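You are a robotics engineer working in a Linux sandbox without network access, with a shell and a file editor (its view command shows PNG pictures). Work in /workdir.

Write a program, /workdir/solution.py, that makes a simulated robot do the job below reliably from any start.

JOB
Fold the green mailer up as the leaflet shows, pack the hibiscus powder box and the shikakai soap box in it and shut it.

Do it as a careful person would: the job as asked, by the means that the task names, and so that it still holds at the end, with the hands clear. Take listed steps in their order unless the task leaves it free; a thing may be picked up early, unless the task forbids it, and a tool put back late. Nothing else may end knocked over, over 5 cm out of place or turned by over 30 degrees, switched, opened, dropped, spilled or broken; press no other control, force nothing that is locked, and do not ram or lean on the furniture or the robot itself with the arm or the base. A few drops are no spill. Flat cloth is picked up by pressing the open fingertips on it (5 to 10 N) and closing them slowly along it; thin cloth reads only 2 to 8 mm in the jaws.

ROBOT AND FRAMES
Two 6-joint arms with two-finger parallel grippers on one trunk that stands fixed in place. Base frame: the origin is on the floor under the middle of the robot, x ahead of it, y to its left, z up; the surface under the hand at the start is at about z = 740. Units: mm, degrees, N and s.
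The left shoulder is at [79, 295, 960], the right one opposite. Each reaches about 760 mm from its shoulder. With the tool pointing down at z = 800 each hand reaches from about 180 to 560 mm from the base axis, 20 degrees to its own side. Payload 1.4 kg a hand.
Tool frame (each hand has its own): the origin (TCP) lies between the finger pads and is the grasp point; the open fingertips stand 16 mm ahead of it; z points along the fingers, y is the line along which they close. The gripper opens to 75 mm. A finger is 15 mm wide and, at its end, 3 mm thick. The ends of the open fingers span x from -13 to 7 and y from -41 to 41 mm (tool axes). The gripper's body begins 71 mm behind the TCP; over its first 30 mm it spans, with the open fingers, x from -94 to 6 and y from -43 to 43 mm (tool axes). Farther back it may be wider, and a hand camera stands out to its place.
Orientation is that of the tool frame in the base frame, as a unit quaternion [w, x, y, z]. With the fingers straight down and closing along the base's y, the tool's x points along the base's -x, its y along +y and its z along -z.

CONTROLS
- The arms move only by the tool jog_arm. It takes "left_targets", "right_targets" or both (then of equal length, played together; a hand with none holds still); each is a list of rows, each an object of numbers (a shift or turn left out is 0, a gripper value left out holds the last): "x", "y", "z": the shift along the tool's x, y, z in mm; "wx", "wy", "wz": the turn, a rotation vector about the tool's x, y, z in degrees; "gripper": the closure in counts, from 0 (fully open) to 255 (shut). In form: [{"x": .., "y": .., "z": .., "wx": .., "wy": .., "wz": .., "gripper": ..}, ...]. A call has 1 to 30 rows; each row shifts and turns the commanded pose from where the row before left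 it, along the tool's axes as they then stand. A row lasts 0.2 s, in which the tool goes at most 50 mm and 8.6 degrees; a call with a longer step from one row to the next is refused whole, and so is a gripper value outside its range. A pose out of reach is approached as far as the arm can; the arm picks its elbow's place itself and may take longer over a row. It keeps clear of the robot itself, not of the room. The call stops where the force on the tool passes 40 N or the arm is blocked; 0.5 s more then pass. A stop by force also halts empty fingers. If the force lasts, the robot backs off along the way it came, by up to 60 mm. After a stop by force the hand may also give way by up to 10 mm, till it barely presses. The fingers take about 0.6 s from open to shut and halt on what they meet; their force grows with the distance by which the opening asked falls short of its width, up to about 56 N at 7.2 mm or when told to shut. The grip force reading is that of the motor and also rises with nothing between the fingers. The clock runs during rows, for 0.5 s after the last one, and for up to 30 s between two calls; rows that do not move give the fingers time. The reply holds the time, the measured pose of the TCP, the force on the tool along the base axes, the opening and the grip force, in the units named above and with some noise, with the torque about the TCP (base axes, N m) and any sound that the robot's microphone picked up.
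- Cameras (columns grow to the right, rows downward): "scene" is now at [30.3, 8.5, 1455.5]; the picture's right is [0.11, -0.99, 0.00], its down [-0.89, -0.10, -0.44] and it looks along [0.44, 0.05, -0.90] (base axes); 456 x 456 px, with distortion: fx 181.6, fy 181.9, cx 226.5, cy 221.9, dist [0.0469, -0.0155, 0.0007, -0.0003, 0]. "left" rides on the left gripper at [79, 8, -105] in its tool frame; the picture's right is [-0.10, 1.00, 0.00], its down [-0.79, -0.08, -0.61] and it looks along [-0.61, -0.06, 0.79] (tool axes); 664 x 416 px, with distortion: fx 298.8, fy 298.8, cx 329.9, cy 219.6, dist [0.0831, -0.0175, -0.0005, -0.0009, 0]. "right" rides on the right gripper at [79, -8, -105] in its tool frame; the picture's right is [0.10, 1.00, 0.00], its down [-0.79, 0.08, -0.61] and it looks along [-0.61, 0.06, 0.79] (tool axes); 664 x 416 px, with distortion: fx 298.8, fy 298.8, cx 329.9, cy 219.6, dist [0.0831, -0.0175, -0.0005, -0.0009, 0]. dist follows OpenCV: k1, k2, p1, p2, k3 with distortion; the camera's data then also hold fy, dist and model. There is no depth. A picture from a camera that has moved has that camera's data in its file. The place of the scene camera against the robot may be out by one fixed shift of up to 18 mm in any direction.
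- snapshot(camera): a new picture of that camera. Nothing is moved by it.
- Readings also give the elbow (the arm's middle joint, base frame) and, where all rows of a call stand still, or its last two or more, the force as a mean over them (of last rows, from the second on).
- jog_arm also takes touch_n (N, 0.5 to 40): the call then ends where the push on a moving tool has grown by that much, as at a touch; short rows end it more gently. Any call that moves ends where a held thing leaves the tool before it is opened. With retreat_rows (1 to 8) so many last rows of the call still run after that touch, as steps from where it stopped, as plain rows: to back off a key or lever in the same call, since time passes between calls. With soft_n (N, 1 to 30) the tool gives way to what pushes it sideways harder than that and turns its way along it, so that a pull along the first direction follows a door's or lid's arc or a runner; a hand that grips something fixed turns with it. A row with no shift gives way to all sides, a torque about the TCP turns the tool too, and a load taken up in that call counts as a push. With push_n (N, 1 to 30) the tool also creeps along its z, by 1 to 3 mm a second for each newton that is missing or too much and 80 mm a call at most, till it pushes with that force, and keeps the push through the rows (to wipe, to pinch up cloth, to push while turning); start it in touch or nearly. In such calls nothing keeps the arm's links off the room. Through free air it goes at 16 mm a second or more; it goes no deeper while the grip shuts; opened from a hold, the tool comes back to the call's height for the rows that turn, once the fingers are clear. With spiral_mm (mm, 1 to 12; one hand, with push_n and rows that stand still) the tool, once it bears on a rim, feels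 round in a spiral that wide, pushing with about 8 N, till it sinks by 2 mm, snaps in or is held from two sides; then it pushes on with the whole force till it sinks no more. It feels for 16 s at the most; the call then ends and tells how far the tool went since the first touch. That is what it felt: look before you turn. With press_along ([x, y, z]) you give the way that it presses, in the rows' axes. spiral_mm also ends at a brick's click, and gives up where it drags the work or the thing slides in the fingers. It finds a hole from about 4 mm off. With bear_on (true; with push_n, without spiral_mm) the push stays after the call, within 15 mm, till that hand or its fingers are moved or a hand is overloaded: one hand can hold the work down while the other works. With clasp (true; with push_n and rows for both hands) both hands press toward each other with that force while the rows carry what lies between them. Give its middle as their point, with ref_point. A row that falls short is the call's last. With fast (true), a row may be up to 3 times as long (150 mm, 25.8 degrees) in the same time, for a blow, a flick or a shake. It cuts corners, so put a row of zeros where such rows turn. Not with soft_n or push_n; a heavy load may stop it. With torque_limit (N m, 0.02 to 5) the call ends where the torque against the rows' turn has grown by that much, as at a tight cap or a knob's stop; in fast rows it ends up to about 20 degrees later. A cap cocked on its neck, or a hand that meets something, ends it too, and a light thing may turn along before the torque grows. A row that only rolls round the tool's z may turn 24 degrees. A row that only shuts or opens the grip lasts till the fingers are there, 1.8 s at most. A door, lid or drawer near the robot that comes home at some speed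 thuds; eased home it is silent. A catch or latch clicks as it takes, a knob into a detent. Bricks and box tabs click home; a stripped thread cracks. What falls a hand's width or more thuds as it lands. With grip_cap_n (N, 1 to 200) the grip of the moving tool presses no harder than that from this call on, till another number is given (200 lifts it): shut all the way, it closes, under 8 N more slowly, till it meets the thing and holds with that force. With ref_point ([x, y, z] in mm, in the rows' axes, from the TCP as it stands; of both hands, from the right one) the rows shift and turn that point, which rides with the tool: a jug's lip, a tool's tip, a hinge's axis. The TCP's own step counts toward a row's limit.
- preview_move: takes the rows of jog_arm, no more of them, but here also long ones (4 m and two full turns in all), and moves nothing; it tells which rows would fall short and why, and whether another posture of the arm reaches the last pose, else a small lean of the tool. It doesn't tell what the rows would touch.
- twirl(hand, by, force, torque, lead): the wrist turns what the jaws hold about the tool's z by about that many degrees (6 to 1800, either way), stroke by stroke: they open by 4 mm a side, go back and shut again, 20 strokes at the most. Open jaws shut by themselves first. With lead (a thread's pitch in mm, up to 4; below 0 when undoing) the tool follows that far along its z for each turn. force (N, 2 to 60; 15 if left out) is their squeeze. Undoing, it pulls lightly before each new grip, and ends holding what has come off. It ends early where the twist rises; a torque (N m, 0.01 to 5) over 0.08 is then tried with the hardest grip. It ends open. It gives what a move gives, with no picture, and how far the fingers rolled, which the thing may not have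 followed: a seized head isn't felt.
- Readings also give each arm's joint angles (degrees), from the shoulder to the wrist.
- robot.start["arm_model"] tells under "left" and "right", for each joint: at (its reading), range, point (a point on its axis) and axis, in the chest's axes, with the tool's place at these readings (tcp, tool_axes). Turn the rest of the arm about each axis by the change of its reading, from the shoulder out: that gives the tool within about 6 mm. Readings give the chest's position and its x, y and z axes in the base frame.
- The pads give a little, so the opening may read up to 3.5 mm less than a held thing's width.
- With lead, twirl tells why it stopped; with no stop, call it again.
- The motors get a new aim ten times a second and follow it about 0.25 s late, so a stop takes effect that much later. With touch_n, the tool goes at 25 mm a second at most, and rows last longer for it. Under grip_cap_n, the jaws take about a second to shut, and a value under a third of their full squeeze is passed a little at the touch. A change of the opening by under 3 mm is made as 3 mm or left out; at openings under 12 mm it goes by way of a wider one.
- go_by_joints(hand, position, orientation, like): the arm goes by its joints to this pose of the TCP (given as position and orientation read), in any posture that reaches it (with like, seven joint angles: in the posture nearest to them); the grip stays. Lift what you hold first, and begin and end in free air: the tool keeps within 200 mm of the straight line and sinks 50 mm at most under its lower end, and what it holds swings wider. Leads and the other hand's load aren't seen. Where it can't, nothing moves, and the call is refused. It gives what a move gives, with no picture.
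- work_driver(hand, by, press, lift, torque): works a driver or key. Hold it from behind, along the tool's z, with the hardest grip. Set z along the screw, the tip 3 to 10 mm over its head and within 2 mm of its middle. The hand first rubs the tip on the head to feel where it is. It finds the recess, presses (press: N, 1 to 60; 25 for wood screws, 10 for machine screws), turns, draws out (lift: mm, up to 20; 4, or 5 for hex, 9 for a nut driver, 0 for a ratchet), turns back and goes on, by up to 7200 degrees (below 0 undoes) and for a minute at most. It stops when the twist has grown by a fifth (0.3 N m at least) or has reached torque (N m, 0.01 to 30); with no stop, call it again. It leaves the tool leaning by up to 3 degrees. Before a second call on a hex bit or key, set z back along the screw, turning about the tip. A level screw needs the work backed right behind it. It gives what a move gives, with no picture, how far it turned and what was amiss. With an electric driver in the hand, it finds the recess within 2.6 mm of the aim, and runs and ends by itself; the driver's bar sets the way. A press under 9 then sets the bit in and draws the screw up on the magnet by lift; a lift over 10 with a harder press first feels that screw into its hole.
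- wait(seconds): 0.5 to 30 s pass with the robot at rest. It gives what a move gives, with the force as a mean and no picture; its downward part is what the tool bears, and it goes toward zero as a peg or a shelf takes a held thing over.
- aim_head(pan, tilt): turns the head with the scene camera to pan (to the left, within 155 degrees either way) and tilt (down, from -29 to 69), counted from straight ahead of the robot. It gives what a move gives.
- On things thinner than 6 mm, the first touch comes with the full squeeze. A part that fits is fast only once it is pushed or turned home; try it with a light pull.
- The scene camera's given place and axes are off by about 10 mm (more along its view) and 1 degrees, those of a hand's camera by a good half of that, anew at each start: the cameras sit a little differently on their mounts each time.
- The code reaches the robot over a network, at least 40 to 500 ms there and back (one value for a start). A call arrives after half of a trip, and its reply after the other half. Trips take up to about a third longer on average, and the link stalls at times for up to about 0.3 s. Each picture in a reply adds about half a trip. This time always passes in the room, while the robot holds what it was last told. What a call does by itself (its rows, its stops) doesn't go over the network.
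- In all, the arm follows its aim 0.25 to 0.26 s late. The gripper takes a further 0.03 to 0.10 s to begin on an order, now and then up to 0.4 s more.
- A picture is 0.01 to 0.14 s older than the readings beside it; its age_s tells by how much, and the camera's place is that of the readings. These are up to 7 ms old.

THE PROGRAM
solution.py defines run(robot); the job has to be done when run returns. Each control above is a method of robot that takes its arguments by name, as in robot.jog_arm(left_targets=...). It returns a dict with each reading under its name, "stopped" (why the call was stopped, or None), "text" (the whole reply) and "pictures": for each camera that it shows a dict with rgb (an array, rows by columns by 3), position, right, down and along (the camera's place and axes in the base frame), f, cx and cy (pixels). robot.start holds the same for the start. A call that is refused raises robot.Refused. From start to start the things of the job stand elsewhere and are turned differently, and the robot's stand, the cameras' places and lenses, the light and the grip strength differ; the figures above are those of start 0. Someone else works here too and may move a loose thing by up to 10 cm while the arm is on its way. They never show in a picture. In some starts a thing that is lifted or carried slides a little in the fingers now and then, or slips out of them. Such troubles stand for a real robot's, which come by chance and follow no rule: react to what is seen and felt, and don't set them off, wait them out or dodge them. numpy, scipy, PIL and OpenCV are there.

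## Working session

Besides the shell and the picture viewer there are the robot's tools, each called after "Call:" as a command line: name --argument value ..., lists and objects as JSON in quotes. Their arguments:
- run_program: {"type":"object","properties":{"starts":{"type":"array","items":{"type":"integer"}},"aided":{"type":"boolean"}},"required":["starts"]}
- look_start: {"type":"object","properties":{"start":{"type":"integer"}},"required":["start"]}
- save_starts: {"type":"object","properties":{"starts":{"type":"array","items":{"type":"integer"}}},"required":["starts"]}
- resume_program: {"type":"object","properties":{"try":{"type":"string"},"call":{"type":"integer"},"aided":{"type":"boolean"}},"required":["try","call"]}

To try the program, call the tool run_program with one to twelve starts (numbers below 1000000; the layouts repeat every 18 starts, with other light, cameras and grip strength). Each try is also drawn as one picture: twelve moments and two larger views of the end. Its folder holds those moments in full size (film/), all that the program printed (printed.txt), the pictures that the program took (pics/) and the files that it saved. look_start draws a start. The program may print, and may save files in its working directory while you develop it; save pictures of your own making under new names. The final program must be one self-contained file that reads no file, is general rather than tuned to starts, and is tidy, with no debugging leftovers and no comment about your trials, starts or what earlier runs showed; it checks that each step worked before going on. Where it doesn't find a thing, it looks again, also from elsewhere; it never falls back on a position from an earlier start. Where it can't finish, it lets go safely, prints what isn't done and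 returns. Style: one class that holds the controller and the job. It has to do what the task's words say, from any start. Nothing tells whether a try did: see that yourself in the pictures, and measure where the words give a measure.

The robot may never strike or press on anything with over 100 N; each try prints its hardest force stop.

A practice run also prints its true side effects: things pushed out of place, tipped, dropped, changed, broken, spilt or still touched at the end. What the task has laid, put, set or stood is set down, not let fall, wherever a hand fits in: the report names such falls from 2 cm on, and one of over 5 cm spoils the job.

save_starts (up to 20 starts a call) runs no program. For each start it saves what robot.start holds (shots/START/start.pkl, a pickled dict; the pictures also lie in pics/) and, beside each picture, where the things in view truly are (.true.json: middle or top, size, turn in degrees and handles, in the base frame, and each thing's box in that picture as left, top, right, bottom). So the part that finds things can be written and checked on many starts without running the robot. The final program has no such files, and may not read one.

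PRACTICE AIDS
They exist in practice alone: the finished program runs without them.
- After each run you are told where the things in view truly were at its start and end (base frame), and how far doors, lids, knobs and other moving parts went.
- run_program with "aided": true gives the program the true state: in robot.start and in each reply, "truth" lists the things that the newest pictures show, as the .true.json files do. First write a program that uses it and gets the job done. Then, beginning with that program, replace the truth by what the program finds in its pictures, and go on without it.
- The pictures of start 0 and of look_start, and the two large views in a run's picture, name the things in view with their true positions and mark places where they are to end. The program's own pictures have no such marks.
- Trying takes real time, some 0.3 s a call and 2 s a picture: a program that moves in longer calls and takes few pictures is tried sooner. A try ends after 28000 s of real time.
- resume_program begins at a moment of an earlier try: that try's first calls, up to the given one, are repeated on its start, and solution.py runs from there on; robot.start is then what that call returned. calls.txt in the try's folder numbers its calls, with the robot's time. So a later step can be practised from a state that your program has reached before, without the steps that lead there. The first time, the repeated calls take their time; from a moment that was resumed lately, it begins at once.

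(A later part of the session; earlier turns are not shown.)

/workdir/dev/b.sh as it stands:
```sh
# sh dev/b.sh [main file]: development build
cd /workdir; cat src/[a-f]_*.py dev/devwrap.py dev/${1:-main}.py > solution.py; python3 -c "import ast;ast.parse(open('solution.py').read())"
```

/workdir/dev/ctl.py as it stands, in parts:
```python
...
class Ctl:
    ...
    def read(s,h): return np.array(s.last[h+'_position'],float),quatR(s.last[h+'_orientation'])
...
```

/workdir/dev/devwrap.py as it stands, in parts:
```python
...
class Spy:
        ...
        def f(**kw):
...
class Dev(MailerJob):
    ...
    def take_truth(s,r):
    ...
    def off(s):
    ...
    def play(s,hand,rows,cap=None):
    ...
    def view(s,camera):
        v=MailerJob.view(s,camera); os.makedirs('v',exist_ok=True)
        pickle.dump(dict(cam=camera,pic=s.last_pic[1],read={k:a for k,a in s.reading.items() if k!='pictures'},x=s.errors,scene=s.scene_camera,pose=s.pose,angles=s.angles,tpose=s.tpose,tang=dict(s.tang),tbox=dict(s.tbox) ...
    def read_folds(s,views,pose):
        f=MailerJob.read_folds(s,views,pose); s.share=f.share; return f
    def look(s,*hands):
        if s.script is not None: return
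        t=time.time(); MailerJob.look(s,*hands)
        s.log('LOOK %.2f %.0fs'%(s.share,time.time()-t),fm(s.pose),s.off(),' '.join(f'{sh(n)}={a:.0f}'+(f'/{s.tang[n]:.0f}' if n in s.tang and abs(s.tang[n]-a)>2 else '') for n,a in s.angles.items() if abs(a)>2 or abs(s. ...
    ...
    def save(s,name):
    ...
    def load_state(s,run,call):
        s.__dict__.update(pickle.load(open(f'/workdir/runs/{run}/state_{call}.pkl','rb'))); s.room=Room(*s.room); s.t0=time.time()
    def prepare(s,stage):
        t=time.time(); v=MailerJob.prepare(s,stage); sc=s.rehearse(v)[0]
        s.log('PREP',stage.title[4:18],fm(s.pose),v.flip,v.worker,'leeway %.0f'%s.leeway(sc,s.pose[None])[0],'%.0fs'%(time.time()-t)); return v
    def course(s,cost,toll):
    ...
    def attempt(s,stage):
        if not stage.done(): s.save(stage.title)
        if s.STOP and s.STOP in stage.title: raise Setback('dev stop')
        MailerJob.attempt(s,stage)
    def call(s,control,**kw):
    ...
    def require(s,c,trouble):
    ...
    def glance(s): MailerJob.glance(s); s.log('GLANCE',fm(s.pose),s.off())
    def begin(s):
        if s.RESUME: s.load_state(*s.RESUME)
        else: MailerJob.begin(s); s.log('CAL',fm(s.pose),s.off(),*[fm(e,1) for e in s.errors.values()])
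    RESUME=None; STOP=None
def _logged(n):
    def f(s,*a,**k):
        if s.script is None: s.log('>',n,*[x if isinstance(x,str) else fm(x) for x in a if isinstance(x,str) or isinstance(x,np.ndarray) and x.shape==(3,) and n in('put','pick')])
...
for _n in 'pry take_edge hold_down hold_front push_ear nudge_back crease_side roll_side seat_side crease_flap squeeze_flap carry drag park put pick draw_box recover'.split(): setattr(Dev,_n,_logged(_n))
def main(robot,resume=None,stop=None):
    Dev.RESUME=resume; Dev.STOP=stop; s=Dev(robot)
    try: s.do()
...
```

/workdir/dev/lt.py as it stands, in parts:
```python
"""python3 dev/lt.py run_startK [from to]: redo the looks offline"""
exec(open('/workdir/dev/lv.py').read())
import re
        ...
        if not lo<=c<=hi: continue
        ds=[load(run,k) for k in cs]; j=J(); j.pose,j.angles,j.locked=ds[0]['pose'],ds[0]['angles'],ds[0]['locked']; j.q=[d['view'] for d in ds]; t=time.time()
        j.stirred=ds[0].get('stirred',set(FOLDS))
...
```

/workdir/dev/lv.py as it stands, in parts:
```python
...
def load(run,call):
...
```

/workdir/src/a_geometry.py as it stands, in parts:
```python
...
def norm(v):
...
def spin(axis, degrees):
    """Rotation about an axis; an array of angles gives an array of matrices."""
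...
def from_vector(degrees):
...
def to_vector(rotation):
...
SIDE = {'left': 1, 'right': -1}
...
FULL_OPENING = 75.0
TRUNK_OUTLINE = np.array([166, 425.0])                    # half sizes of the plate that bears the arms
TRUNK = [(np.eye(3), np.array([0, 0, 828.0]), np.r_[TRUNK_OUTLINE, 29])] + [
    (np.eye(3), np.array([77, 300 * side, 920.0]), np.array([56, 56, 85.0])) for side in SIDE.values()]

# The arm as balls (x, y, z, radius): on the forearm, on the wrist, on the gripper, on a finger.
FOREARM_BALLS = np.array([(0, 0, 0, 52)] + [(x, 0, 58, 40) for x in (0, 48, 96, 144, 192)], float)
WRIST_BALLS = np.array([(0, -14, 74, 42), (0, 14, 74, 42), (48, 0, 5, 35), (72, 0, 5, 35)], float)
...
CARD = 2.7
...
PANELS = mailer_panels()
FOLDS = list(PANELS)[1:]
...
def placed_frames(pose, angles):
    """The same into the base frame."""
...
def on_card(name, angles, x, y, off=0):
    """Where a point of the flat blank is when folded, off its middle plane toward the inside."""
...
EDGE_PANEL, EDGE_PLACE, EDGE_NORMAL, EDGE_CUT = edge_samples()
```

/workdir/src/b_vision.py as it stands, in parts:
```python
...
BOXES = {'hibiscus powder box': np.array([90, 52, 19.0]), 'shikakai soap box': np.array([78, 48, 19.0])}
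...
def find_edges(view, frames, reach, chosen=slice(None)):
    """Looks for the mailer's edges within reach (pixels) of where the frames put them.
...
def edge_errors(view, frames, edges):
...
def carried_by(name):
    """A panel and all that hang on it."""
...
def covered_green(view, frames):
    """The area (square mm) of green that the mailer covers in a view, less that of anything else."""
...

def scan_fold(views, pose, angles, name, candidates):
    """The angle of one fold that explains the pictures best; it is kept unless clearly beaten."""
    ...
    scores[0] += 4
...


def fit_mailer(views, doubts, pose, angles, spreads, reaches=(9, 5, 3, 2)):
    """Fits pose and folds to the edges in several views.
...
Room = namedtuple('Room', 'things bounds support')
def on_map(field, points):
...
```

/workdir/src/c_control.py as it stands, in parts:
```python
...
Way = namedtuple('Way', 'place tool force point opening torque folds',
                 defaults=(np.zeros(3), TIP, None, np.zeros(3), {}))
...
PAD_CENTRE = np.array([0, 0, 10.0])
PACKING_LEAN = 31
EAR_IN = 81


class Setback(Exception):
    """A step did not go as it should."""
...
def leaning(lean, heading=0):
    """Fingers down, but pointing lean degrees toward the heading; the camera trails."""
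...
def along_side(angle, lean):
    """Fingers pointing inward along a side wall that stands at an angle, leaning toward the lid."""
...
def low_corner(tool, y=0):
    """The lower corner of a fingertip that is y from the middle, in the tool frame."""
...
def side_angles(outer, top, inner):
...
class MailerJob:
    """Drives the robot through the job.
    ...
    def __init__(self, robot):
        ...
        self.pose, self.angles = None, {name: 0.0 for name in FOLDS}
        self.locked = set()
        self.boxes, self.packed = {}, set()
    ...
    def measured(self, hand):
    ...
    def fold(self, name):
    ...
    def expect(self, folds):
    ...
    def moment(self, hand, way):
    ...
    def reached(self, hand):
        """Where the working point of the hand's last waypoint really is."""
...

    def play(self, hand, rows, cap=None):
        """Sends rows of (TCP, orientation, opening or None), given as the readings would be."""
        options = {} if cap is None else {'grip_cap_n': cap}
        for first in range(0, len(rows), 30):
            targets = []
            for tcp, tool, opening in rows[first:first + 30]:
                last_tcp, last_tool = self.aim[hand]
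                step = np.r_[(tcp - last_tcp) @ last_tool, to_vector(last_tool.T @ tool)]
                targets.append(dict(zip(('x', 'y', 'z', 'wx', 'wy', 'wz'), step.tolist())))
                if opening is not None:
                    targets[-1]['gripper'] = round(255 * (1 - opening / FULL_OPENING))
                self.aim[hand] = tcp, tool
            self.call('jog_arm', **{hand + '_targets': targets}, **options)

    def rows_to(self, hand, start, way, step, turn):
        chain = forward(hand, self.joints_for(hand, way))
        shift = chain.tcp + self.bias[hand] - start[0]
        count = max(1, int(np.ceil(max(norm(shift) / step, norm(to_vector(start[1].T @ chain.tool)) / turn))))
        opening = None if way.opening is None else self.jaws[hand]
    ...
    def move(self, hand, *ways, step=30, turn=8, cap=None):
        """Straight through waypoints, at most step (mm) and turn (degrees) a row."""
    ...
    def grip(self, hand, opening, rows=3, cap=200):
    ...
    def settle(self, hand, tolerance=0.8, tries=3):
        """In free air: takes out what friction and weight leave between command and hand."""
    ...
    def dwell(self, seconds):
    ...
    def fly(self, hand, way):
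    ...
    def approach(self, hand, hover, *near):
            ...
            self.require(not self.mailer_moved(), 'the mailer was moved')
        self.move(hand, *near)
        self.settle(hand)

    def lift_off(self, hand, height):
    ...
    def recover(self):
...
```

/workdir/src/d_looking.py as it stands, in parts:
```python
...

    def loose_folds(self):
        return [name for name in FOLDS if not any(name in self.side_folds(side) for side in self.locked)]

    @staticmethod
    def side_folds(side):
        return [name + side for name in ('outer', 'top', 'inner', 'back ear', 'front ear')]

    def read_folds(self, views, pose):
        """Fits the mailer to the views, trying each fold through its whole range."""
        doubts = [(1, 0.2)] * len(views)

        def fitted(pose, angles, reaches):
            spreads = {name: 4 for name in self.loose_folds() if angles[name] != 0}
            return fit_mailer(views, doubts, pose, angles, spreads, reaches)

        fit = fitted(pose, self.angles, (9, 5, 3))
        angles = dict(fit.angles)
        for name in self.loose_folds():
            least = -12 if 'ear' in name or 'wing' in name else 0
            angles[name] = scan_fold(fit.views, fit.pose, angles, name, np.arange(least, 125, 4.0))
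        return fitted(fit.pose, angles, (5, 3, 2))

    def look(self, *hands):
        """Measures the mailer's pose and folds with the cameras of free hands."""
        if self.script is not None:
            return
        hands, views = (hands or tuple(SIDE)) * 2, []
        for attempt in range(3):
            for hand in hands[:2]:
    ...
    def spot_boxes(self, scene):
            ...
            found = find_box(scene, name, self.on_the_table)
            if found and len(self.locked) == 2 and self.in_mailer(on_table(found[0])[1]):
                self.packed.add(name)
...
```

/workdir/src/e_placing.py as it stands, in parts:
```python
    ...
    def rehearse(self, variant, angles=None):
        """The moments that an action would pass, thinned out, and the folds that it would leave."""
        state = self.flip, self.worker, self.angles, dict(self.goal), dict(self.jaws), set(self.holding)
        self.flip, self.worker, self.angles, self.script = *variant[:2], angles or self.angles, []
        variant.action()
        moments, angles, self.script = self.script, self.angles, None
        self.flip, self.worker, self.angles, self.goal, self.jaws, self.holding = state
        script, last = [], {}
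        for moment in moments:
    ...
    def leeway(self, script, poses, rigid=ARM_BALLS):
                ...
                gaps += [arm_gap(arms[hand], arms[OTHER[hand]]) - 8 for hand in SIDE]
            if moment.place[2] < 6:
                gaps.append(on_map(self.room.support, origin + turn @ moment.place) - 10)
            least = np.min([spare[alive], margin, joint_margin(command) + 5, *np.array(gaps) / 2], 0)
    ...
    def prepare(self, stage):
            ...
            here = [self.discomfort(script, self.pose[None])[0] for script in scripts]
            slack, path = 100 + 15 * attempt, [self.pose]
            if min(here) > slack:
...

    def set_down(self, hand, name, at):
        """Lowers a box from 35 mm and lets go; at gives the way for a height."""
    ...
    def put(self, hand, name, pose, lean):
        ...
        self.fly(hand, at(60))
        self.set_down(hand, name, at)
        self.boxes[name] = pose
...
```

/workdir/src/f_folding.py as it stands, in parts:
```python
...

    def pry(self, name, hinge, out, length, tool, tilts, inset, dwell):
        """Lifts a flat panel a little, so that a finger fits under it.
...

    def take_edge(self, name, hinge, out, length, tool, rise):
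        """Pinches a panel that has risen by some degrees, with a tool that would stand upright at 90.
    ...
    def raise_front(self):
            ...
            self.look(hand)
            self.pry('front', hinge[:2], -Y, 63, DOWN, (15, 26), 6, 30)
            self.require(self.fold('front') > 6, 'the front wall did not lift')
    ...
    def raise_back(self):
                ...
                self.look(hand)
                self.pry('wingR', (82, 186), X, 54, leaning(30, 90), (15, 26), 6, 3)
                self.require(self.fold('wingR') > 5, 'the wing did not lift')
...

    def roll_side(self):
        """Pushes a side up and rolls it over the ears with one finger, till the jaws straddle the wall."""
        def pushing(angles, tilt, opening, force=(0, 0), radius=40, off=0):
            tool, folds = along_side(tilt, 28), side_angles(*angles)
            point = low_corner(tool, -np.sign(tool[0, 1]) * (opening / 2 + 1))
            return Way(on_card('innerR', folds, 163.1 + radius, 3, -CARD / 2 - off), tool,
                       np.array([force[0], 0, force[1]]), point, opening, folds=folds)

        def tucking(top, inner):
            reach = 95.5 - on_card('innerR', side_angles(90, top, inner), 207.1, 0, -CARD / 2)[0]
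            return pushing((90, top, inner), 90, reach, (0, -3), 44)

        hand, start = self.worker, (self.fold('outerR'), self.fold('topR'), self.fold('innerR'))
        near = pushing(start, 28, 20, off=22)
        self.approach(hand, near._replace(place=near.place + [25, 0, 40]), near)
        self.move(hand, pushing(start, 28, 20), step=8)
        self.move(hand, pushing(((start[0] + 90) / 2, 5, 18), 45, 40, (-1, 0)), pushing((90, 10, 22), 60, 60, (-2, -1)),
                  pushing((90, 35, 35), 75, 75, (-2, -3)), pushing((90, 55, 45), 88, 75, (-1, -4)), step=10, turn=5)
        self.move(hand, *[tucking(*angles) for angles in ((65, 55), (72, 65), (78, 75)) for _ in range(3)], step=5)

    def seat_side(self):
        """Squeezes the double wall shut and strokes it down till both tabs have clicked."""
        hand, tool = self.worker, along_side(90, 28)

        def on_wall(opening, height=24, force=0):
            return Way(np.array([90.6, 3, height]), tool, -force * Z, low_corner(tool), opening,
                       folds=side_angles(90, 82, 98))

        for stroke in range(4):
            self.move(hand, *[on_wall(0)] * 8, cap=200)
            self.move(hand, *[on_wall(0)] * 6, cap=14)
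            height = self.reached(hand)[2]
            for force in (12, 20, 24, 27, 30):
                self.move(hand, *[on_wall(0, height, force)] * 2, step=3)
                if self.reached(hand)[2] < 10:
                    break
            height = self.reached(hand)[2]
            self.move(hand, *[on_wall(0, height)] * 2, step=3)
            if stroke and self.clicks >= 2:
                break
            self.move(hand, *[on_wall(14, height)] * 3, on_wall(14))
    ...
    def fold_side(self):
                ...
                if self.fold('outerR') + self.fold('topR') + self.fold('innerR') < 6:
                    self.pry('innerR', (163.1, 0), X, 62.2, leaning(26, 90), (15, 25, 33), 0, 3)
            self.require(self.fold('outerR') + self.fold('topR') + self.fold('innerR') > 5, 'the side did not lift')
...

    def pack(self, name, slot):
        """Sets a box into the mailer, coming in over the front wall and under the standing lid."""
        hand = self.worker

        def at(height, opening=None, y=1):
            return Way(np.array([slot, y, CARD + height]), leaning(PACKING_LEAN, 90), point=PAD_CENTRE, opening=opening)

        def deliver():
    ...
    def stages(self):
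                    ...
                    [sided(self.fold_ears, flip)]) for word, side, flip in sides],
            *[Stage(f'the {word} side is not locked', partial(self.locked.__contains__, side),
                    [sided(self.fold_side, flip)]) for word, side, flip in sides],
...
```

```bash
cd /workdir; cat > dev/ed.py <<'EOF'
def sub(p,a,b,n=1):
    p='/workdir/'+p; s=open(p).read(); assert s.count(a)>=1,('missing',p,a[:60]); assert n==0 or s.count(a)==n,('count',s.count(a),a[:60]); open(p,'w').write(s.replace(a,b))
def between(p,a,b,new):
    p='/workdir/'+p; s=open(p).read(); i=s.index(a); j=s.index(b,i+1) if b else len(s); open(p,'w').write(s[:i]+new+s[j:])
A,B,C,D,E,F=['src/'+n+'.py' for n in 'a_geometry b_vision c_control d_looking e_placing f_folding'.split()]; W='dev/devwrap.py'
EOF
python3 - <<'EOF'
exec(open('/workdir/dev/ed.py').read())
between(A,'TRUNK = [','\n# The arm as balls','''TRUNK = [(np.eye(3), np.array(centre, float), np.array(half, float)) for centre, half in (
    ((0, 0, 828), (*TRUNK_OUTLINE, 29)), ((77, 300, 920), (56, 56, 85)), ((77, -300, 920), (56, 56, 85)),
    ((5, 0, 1170), (40, 40, 320)))]                       # plate, shoulders and the head's mast
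''')
between(C,'    def play(self','    def rows_to','''    def play(self, hand, rows, cap=None):
        """Sends rows of (TCP, orientation, opening or None), given as the readings would be."""
        options, targets, aims = {} if cap is None else {'grip_cap_n': cap}, [], [self.aim[hand]]
        for tcp, tool, opening in rows:
            shift, turn = tcp - aims[-1][0], to_vector(aims[-1][1].T @ tool)
            count = int(max(norm(shift) / 48, norm(turn) / 8.4)) + 1
            for _ in range(count):
                last_tcp, last_tool = aims[-1]
                step = np.r_[shift @ last_tool, turn] / count
                targets.append(dict(zip(('x', 'y', 'z', 'wx', 'wy', 'wz'), step.tolist())))
                if opening is not None:
                    targets[-1]['gripper'] = round(255 * (1 - opening / FULL_OPENING))
                aims.append((last_tcp + shift / count, last_tool @ from_vector(turn / count)))
        for first in range(0, len(targets), 30):
            self.call('jog_arm', **{hand + '_targets': targets[first:first + 30]}, **options)
            self.aim[hand] = aims[min(first + 30, len(targets))]

''')
sub(E,'''            if moment.place[2] < 6:
                gaps.append(on_map(self.room.support, origin + turn @ moment.place) - 10)''','''            if moment.place[2] < 6 or moment.force[2] < -8:
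                gaps.append(on_map(self.room.support, origin + turn @ moment.place) - 10)''')
sub(E,'slack, path = 100 + 15 * attempt','slack, path = 160 + 15 * attempt')
between(E,'    def set_down','    def put','''    def set_down(self, hand, name, at, *slide):
        """Lowers a box from 35 mm and lets go; at gives the way for a height, slide what comes between."""
        self.move(hand, at(35), step=12)
        self.settle(hand, 1.5, 2)
        self.require(self.has_box(hand, name), f'the {name} slipped out')
        self.move(hand, at(8), *slide, step=6)
        self.move(hand, self.goal[hand]._replace(force=0 * Z, opening=BOXES[name][1] + 7),
                  *[self.goal[hand]._replace(force=0 * Z)] * 2, at(14), at(65), step=15)
        self.load[hand] = None

''')
sub(F,'''        def at(height, opening=None, y=1):
            return Way(np.array([slot, y, CARD + height]), leaning(PACKING_LEAN, 90), point=PAD_CENTRE, opening=opening)
''','''        def at(height, y=3):
            return Way(np.array([slot, y, CARD + height]), leaning(PACKING_LEAN, 90), point=PAD_CENTRE)
''')
sub(F,'self.set_down(hand, name, at)','self.set_down(hand, name, at, at(10, y=11)._replace(force=Y))')
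sub(F,'"""Sets a box into the mailer, coming in over the front wall and under the standing lid."""','"""Brings a box in under the standing lid and slides it to the back, out of the tuck flap\'s way."""')
between(F,'    def pry(self','    def take_edge','''    def pry(self, name, hinge, out, length, tool, tilts, dwell):
        """Lifts a flat panel a little, so that a finger fits under it.

        One fingertip holds the card down just past the hinge, the other catches the panel's edge, and
        the hand tips over the first.
        """
        hand, axis, outer = self.worker, np.cross(out, Z), np.sign(tool[:, 1] @ out)
        hinge, wide = np.r_[hinge, CARD], length + 9

        def on(place, width, tilt=-2.5, force=0 * Z, share=0.33, **more):
            """The inner fingertip at a place; the outer one bears a share of the force."""
            return Way(place, spin(axis, tilt) @ tool, force, low_corner(tool, -outer * width / 2),
                       torque=np.cross(share * width * out, force), **more)

        self.fly(hand, on(hinge + 50 * Z, wide, opening=wide))
        for shift in (0, -5, 5):
            place = hinge + shift * out
            self.approach(hand, None, on(place + 9 * Z, wide, opening=wide))
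            self.move(hand, on(place - 4 * Z, wide), on(place, wide, force=-19 * Z), step=6)
            self.move(hand, *[on(place, length - 3, force=-19 * Z - out, opening=length - 5)] * 5, cap=22)
            self.grip(hand, length - 14, rows=4, cap=10)
            width = self.opening(hand, length - 3)
            if length - 12 < width < length + 1:
                break
            self.move(hand, on(place, width), on(place + 16 * Z, width), step=8)
        else:
            raise Setback('the edge of the card could not be caught')
        pivot = hinge + out * (length + 1.5 - width)
        for tilt in tilts:
            self.move(hand, on(pivot, width, tilt - 2.5, -17 * Z, 0, opening=length - 20, folds={name: tilt}), turn=2)
            if self.reading[hand + '_gripper_force'] < 2.5 and self.script is None:
                break
        else:
            self.dwell(dwell)
        self.grip(hand, FULL_OPENING, rows=2)
        tipped = spin(axis, tilt - 2.5)
        self.move(hand, on(pivot + tipped @ (8 * Z + 3 * out), width, tilt - 2.5, folds={name: 10}),
                  on(pivot + tipped @ (25 * Z + 8 * out) + 20 * Z, width, tilt - 2.5))
        self.look(hand)

''')
sub(F,'''        self.fly(hand, on(hinge + 50 * Z, wide, opening=wide))
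        for shift in (0, -5, 5):
            place = hinge + shift * out
            self.approach(hand, None, on(place + 9 * Z, wide, opening=wide))
''','''        self.approach(hand, on(hinge + 50 * Z, wide, opening=wide))
        for shift in (0, -5, 5):
            place = hinge + shift * out
            self.move(hand, on(place + 9 * Z, wide, opening=wide), cap=200)
            self.settle(hand)
''')
sub(C,'''        self.move(hand, *near)
        self.settle(hand)
''','''        if near:
            self.move(hand, *near)
            self.settle(hand)
''')
sub(F,"(15, 26), 6, 30)","(15, 27), 30)")
sub(F,"(15, 26), 6, 3)","(15, 25, 31), 5)")
sub(F,"(15, 25, 33), 0, 3)","(15, 25, 33), 3)")
between(F,'    def roll_side','    def pack','''    def roll_side(self):
        """Pushes a side up and rolls it over the ears with one finger, till the jaws straddle the wall.

        A side that is already bent far over is pushed up by its outer wall instead.
        """
        hand, start = self.worker, (self.fold('outerR'), self.fold('topR'), self.fold('innerR'))

        def pushing(angles, tilt, opening, force=(0, 0), radius=40, off=0, panel='innerR'):
            tool, folds, finger = along_side(tilt, 28), side_angles(*angles), -1 if panel == 'innerR' else 1
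            point = low_corner(tool, finger * np.sign(tool[0, 1]) * (opening / 2 + 1))
            return Way(on_card(panel, folds, PANELS[panel].hinge[0] + radius, 3, -CARD / 2 - off), tool,
                       np.array([force[0], 0, force[1]]), point, opening, folds=folds)

        def raising(outer, tilt, force=0, off=0):
            return pushing((outer, *start[1:]), tilt, 55, (-force, 0), 48, off, 'outerR')

        def tucking(top, inner):
            reach = 95.5 - on_card('innerR', side_angles(90, top, inner), 207.1, 0, -CARD / 2)[0]
            return pushing((90, top, inner), 90, reach, (0, -3), 44)

        if start[1] + start[2] < 60:
            near = pushing(start, 28, 20, off=22)
            ways = [pushing(start, 28, 20), pushing(((start[0] + 90) / 2, 5, 18), 45, 40, (-1, 0)),
                    pushing((90, 10, 22), 60, 60, (-2, -1)), pushing((90, 35, 35), 75, 75, (-2, -3)),
                    pushing((90, 55, 45), 88, 75, (-1, -4))]
        else:
            near = raising(start[0], 33, off=18)
            ways = [raising(start[0], 33), raising((start[0] + 90) / 2, 42, 2), raising(90, 52, 4), raising(90, 80, 3)]
        self.approach(hand, near._replace(place=near.place + [25, 0, 40]), near)
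        self.move(hand, *ways, step=9, turn=5)
        self.move(hand, *[tucking(*angles) for angles in ((65, 55), (72, 65), (78, 75)) for _ in range(3)], step=5)

    def on_wall(self, opening, height=26, force=0):
        tool = along_side(90, 28)
        return Way(np.array([90.6, 3, height]), tool, -force * Z, low_corner(tool), opening,
                   folds=side_angles(90, 82, 98))

    def seat_side(self):
        """Squeezes the double wall shut and strokes it down till both tabs have clicked."""
        hand, on_wall = self.worker, self.on_wall
        self.move(hand, *[on_wall(0)] * 8, cap=200)
        thickness = self.opening(hand, 8.7)
        self.require(6 < thickness < 12, 'the side wall is not in the jaws')
        for stroke, squeeze in enumerate((1.9, 1.9, 2.8, 2.3)):
            self.move(hand, on_wall(14), on_wall(14, 42), on_wall(14), *[on_wall(thickness - squeeze)] * 5, step=10)
            start = self.reached(hand)[2]
            for force in (12, 19, 23, 26, 29):
                self.move(hand, *[on_wall(None, start, force)] * 2, step=3)
                if self.reached(hand)[2] < 14:
                    break
            self.move(hand, *[on_wall(None, self.reached(hand)[2] + 4)] * 2, step=6)
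            if stroke and self.clicks >= 2:
                break
        self.move(hand, *[self.goal[hand]._replace(opening=26)] * 3, on_wall(26, 110))

    def fold_side(self):
        def rise():
            return self.fold('outerR') + self.fold('topR') + self.fold('innerR')

        self.hold_front(18)
        if self.fold('outerR') > STANDING:
            self.clicks = 2
            self.approach(self.worker, self.on_wall(26, 110), self.on_wall(26, 80))
            self.move(self.worker, self.on_wall(26), step=12)
        else:
            if self.fold('back') < 83:
                self.nudge_back()
            if self.fold('outerR') < 20:
                for _ in range(2):
                    if rise() < 6:
                        self.pry('innerR', (163.1, 0), X, 62.2, leaning(26, 90), (15, 25, 33), 3)
                self.require(5 < rise() < 60, 'the side did not lift')
                self.crease_side()
                self.require(self.fold('outerR') > 20, 'the side did not stay up')
            if self.fold('back') < 83:
                self.nudge_back()
            self.clicks = 0
            self.roll_side()
        self.seat_side()
        if self.clicks >= 2:
            self.clicked.add('R' if self.flip > 0 else 'L')
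        self.expect({'back': 89, 'back earR': 90, 'front earR': 90})
        self.let_go(self.helper)

    def locked(self, side):
        """A side that is not held by its tabs springs half way down again."""
        return side in self.clicked and self.angles['outer' + side] > STANDING

''')
sub(F,"partial(self.locked.__contains__, side)","partial(self.locked, side)")
sub(C,"self.locked = set()","self.clicked = set()")
sub(C,"EAR_IN = 81\n","EAR_IN, STANDING = 81, 80\n")
sub(D,"len(self.locked) == 2","len(self.clicked) == 2")
between(D,'    def loose_folds','    def look(self','''    @staticmethod
    def loose_folds(angles):
        """The folds that are not shut in by a standing side."""
        return [name for name in FOLDS if name[:-1] not in ('top', 'inner', 'back ear', 'front ear')
                or angles['outer' + name[-1]] < STANDING]

    def read_folds(self, views, pose):
        """Fits the mailer to the views, trying each fold through its whole range."""
        doubts = [(1, 0.2)] * len(views)

        def fitted(pose, angles, reaches):
            spreads = {name: 4 for name in self.loose_folds(angles) if angles[name] != 0}
            return fit_mailer(views, doubts, pose, angles, spreads, reaches)

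        fit = fitted(pose, self.angles, (9, 5, 3))
        angles = fit.angles
        for side in 'RL':
            if angles['outer' + side] > 10:
                angles = scan_folds(fit.views, fit.pose, angles, ['outer' + side, 'top' + side, 'inner' + side], SIDE_SHAPES)
        for name in self.loose_folds(angles):
            least = -12 if 'ear' in name or 'wing' in name else 0
            angles = scan_folds(fit.views, fit.pose, angles, [name], np.arange(least, 125, 4.0)[:, None])
        return fitted(fit.pose, angles, (5, 3, 2))

''')
between(B,'def scan_fold','def fit_mailer','''def scan_folds(views, pose, angles, names, candidates):
    """The angles of a chain of folds that explain the pictures best; they are kept unless clearly beaten."""
    chosen = np.isin(EDGE_PANEL, [list(PANELS).index(name) for name in carried_by(names[0])])
    candidates = np.r_[[[angles[name] for name in names]], candidates]
    scores = -0.08 * norm(candidates - candidates[0])
    scores[0] += 4
    for i, candidate in enumerate(candidates):
        frames = placed_frames(pose, {**angles, **dict(zip(names, candidate))})
        for view in views:
            edges = find_edges(view, frames, 3, chosen)
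            support = np.exp(-np.square(edge_errors(view, frames, edges) / 2.5)).sum()
            scores[i] += support - 0.3 * edges.expected + covered_green(view, frames) / 120
    return {**angles, **dict(zip(names, candidates[np.argmax(scores)]))}


''')
sub(C,"EAR_IN, STANDING = 81, 80\n","""EAR_IN, STANDING = 81, 80
SIDE_SHAPES = [(90, 82, 98)] + [(outer, top, inner) for outer in range(4, 70, 8)
                                for top, inner in ((0, 12), (15, 25), (28, 48), (39, 70), (50, 65))]
""")
sub(W,"locked=set(s.locked)","locked=set(s.clicked)")
sub(W,"s.room=Room(*s.room); s.t0=time.time()","s.room=Room(*s.room); s.t0=time.time(); s.clicked=s.__dict__.pop('locked',s.clicked)")
sub(W,"""'%.0fs'%(time.time()-t)); return v""","""'%.0fs'%(time.time()-t)); s.save('prepared'); return v""")
sub(W,"""        if s.RESUME: s.load_state(*s.RESUME)
""","""        if s.RESUME:
            s.load_state(*s.RESUME[:2])
            if len(s.RESUME)>2:
                s.calls=s.RESUME[2]; s.aim={h:s.measured(h) for h in SIDE}; s.take_truth(s.reading); s.pose=s.tpose.copy(); s.angles={**s.angles,**s.tang}; s.recover(); s.glance(); s.look()
""")
sub(W,"        if not stage.done(): s.save(stage.title)\n        if s.STOP and s.STOP in stage.title: raise Setback('dev stop')","        if not stage.done(): s.save(stage.title)\n        if s.STOP and s.STOP in stage.title: raise Setback('dev stop')")
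sub(W,"f=MailerJob.read_folds(s,views,pose); s.share=f.share; return f","f=MailerJob.read_folds(s,views,pose); s.share=max(f.share,s.share); return f")
sub(W,"t=time.time(); MailerJob.look(s,*hands)","t=time.time(); s.share=0; MailerJob.look(s,*hands)")
sub('dev/lt.py',"j.locked=","j.clicked=")
EOF
export OMP_NUM_THREADS=1; (python3 dev/lt.py 080_start0 440 640 > /tmp/l0.txt 2>&1 &  python3 dev/lt.py 080_start11 480 700 > /tmp/l11.txt 2>&1; python3 dev/lt.py 080_start2 530 560 >> /tmp/l11.txt; wait); cat /tmp/l0.txt; echo; cat /tmp/l11.txt; cat dev/off.py; cat /tmp/p1.py
```

```text
442 2 0 5s [-5.1  2.4  0.3] {'tL': '-5/-0'}
476 2 0 4s [-5.5  0.2 -0.3] {}
491 2 0 2s [-5.5  2.4  0.4] {}
505 2 0 4s [-4.9 -1.  -0.1] {}
524 2 0 2s [-4.6  1.1  0.7] {'tL': '-9/0', 'iL': '14/0'}
537 2 0 4s [-5.3  0.3  0.1] {'tL': '-8/0', 'iL': '12/0'}
553 2 0 4s [-5.  -1.4  0. ] {'iL': '14/10'}
573 2 0 4s [-5.9  2.6  0.6] {}
587 2 0 5s [-5.2  2.2  0.1] {'feL': '92/96'}
617 2 0 3s [-5.8  2.2  0.4] {}
632 2 0 3s [-6.8  1.2  1. ] {}

485 6 4 5s [ 6.6  5.  -0.5] {'back': '86/82', 'wR': '-4/0', 'tL': '-8/-0'}
529 2 0 5s [ 0.7  4.  -0.1] {'tR': '46/39', 'iR': '64/70', 'beR': '101/87', 'feR': '99/90'}
541 2 0 5s [ 4.3  7.5 -1.6] {'tR': '49/39', 'iR': '57/70', 'feR': '96/90'}
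564 2 0 5s [2.5 3.2 0.1] {'tR': '48/39', 'iR': '62/70'}
585 6 0 19s [ 6.1  5.8 -1.5] {'front': '89/92', 'oR': '28/24', 'tR': '31/39', 'beR': '64/71', 'feR': '100/90', 'beL': '88/84'}
606 2 0 5s [ 1.4  3.1 -0.3] {'oR': '13/17', 'tR': '117/34', 'iR': '65/84'}
621 2 0 2s [2.6 2.9 0.1] {'tR': '40/34', 'iR': '80/84'}
637 4 0 8s [ 4.9  5.3 -0.3] {'tR': '41/34', 'iR': '73/84'}
684 2 0 5s [ 0.6  2.8 -0.3] {'oR': '3/7', 'tR': '58/37', 'iR': '67/85'}
692 2 0 2s [ 1.   2.8 -0.3] {'oR': '3/7', 'tR': '58/37', 'iR': '68/85'}
541 2 0 3s [-2.4 -5.   0.4] {}
553 2 0 3s [ 0.1 -7.2  0.4] {'iL': '107/98'}
"""offline job object from a saved state"""
import glob,pickle,time,sys
exec(''.join(open(f).read() for f in sorted(glob.glob('/workdir/src/[a-f]_*.py'))))
np.set_printoptions(precision=1,suppress=True,linewidth=220)
class Fake:
    class Refused(Exception): pass
    def __init__(s):
        s.start={'text':'','stopped':None}
        for h in SIDE:
            c=forward(h,REST[h]); s.start.update({h+'_position':c.tcp,h+'_orientation':np.roll(Rotation.from_matrix(c.tool).as_quat(),1),h+'_opening':0,h+'_gripper_force':0})
def job(path):
    j=MailerJob(Fake()); d=pickle.load(open(path,'rb')); j.__dict__.update({k:d[k] for k in('errors','pose','angles','boxes','locked','packed','scene_camera')}); j.room=Room(*d['room']); return j
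def explain(j,script,pose,rigid=ARM_BALLS,thr=8):
    poses=np.array([pose],float); yaw,centre=on_table(poses); resting={h:j.balls(h,REST[h][None],0) for h in SIDE}; arms=dict(resting); worst={}
    for i,m in enumerate(script):
        if m.tcp is None: arms[m.hand]=resting[m.hand]; continue
        q,margin,cmd=j.postures(m,poses); chain=forward(m.hand,q)._replace(tcp=centre+yaw@m.tcp,tool=yaw@m.tool); balls=arms[m.hand]=arm_balls(chain,m.opening)
        own=(balls[:,:rigid]-centre[:,None])@yaw; card=panel_cuboids(panel_frames(m.angles))
        apart=norm(balls[:,:BULKY_BALLS,None]-arms[OTHER[m.hand]][:,None,:BULKY_BALLS])-RADII[:BULKY_BALLS]-RADII[:BULKY_BALLS,None]
        jn=np.minimum(q-LIMITS[:,0],LIMITS[:,1]-q)[0].argmin()+1
        v={f'joint{jn}':margin[0],'cmd':joint_margin(cmd)[0]+5,'room':j.room_gap(balls,RADII)[0],'trunk':(cuboid_gap(balls,TRUNK)-RADII).min(),'card':(cuboid_gap(own,card)-RADII[:rigid]).min(),'table':(own[...,2]-RADII[:rigid]).min(),'arms':min(apart[:,:ARM_BALLS].min(),apart[...,:ARM_BALLS].min()),'cardlee':j.card_leeway(m.angles,poses)[0]}
        if m.place[2]<6: v['support']=on_map(j.room.support,centre+yaw@m.place)[0]
        for k,a in v.items():
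            if a<worst.get(k,(thr*(1 if k[0]=='j' or k in('cmd','cardlee') else 3),))[0]: worst[k]=(round(a),i,m.hand[0],m.place.round().astype(int).tolist())
    return worst
exec(open('/workdir/dev/off.py').read())
good=[(394,-131,-15),(390,-20,-90),(415,-10,-90),(415,-10,-90),(415,-10,-90),(415,-70,-90),(415,-70,-90),(415,-70,-90),(420,-40,-90),(415,5,-90),(415,5,-90)]
for path in sys.argv[1:]:
    j=job(path); angles=j.angles; print(path)
    for st,g in zip(j.stages(),good):
        t=time.time(); scripts,ends=zip(*(j.rehearse(v,angles) for v in st.variants)); F=[j.discomfort(sc,POSES) for sc in scripts]; o=[]
        for f,sc in zip(F,scripts):
            b=np.unravel_index(np.argmin(f+.01*norm(POSES-g)),f.shape); o.append(f'{POSES[b].astype(int).tolist()} c{f[b]:.0f} n{(f<250).sum()} good:{j.leeway(sc,np.array([g],float))[0]:.0f}')
        print(st.title[4:18],len(scripts[0]),'%.1fs'%(time.time()-t),' | '.join(o)); angles=ends[0]
```

```bash
cd /workdir; python3 - <<'EOF'
exec(open('/workdir/dev/ed.py').read())
sub(E,"""        state = self.flip, self.worker, self.angles, dict(self.goal), dict(self.jaws), set(self.holding)
        self.flip, self.worker, self.angles, self.script = *variant[:2], angles or self.angles, []
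        variant.action()
        moments, angles, self.script = self.script, self.angles, None
        self.flip, self.worker, self.angles, self.goal, self.jaws, self.holding = state
""","""        state = dict(vars(self))
        self.goal, self.jaws, self.holding, self.clicked = dict(self.goal), dict(self.jaws), set(), set()
        self.flip, self.worker, self.angles, self.script = *variant[:2], angles or self.angles, []
        variant.action()
        moments, angles = self.script, self.angles
        vars(self).update(state)
""")
sub('dev/off.py',"'boxes','locked',","'boxes',")
sub(W,"def main(robot,resume=None,stop=None):\n    Dev.RESUME=resume; Dev.STOP=stop; s=Dev(robot)","""def main(robot,table={},stop=None):
    t=robot.start['time']; Dev.RESUME=None; Dev.STOP=stop
    if t>0: Dev.RESUME,Dev.STOP=table[min(table,key=lambda k:abs(k-t))]
    s=Dev(robot)""")
EOF
python3 /tmp/p1.py runs/080_start11/state_40.pkl; grep -h SAVE runs/080_start{0,2,11,13}/trace.txt | cut -c1-70; grep -n "^10[5-7]\b\|^52[89]\b\|^54[01]\b" runs/080_start13/calls.txt runs/080_start11/calls.txt runs/080_start2/calls.txt| cut -c1-120
```

```text
runs/080_start11/state_40.pkl
front wall is  29 2.8s [440, 60, -45] c582 n0 good:-6 | [400, -100, 0] c0 n63 good:2 | [380, 0, 150] c202 n7 good:-6 | [440, -140, -142] c0 n56 good:-6
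back wall is n 40 0.6s [420, -80, -97] c695 n0 good:-6 | [340, -20, -97] c356 n0 good:-6
right ears are 30 1.4s [420, -20, -90] c0 n219 good:9
left ears are  30 1.8s [400, -20, -97] c0 n387 good:7
right side is  57 1.7s [500, 0, -105] c0 n90 good:8
left side is n 57 1.7s [440, -120, -82] c261 n0 good:-6
hibiscus powde 8 4.8s [420, -80, -90] c0 n1794 good:14 | [420, -80, -97] c0 n4890 good:13
shikakai soap  8 4.8s [420, -80, -90] c0 n1908 good:14 | [420, -80, -90] c0 n4936 good:14
right wing is  31 1.0s [420, -40, -97] c0 n153 good:11
left wing is n 31 1.6s [420, -20, -82] c0 n272 good:-0
lid is not shu 49 2.6s [440, -20, -112] c0 n46 good:4 | [440, 0, -75] c0 n72 good:5
40 SAVE the front wall is not up t77 real56
170 SAVE the back wall is not up t418 real254
269 SAVE the right ears are not in t674 real431
321 SAVE the left ears are not in t828 real548
392 SAVE the right side is not locked t1012 real679
476 SAVE the left side is not locked t1238 real845
617 SAVE the hibiscus powder box is not packed t1590 real1078
662 SAVE the shikakai soap box is not packed t1676 real1129
697 SAVE the right wing is not in t1736 real1167
761 SAVE the left wing is not in t1904 real1275
818 SAVE the lid is not shut t2062 real1390
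40 SAVE the front wall is not up t74 real53
130 SAVE the back wall is not up t313 real199
246 SAVE the right ears are not in t585 real374
296 SAVE the left ears are not in t727 real485
344 SAVE the right side is not locked t875 real602
438 SAVE the left side is not locked t1117 real789
40 SAVE the front wall is not up t66 real49
168 SAVE the back wall is not up t364 real226
304 SAVE the right ears are not in t690 real438
353 SAVE the left ears are not in t838 real550
415 SAVE the right side is not locked t1011 real671
40 SAVE the front wall is not up t66 real47
runs/080_start13/calls.txt:105:105 193.8 s jog_arm
runs/080_start13/calls.txt:106:106 194.0 s snapshot
runs/080_start13/calls.txt:107:107 196.8 s jog_arm
runs/080_start11/calls.txt:105:105 187.9 s jog_arm
runs/080_start11/calls.txt:106:106 189.7 s jog_arm
runs/080_start11/calls.txt:107:107 191.1 s jog_arm
runs/080_start11/calls.txt:528:528 1344.4 s jog_arm
runs/080_start11/calls.txt:529:529 1344.8 s snapshot
runs/080_start11/calls.txt:540:540 1372.9 s jog_arm
runs/080_start11/calls.txt:541:541 1373.2 s snapshot
runs/080_start2/calls.txt:105:105 204.1 s jog_arm
runs/080_start2/calls.txt:106:106 234.8 s wait
runs/080_start2/calls.txt:107:107 236.1 s jog_arm
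runs/080_start2/calls.txt:528:528 1325.6 s jog_arm
runs/080_start2/calls.txt:529:529 1328.2 s jog_arm
runs/080_start2/calls.txt:540:540 1354.5 s jog_arm
runs/080_start2/calls.txt:541:541 1354.7 s snapshot
```

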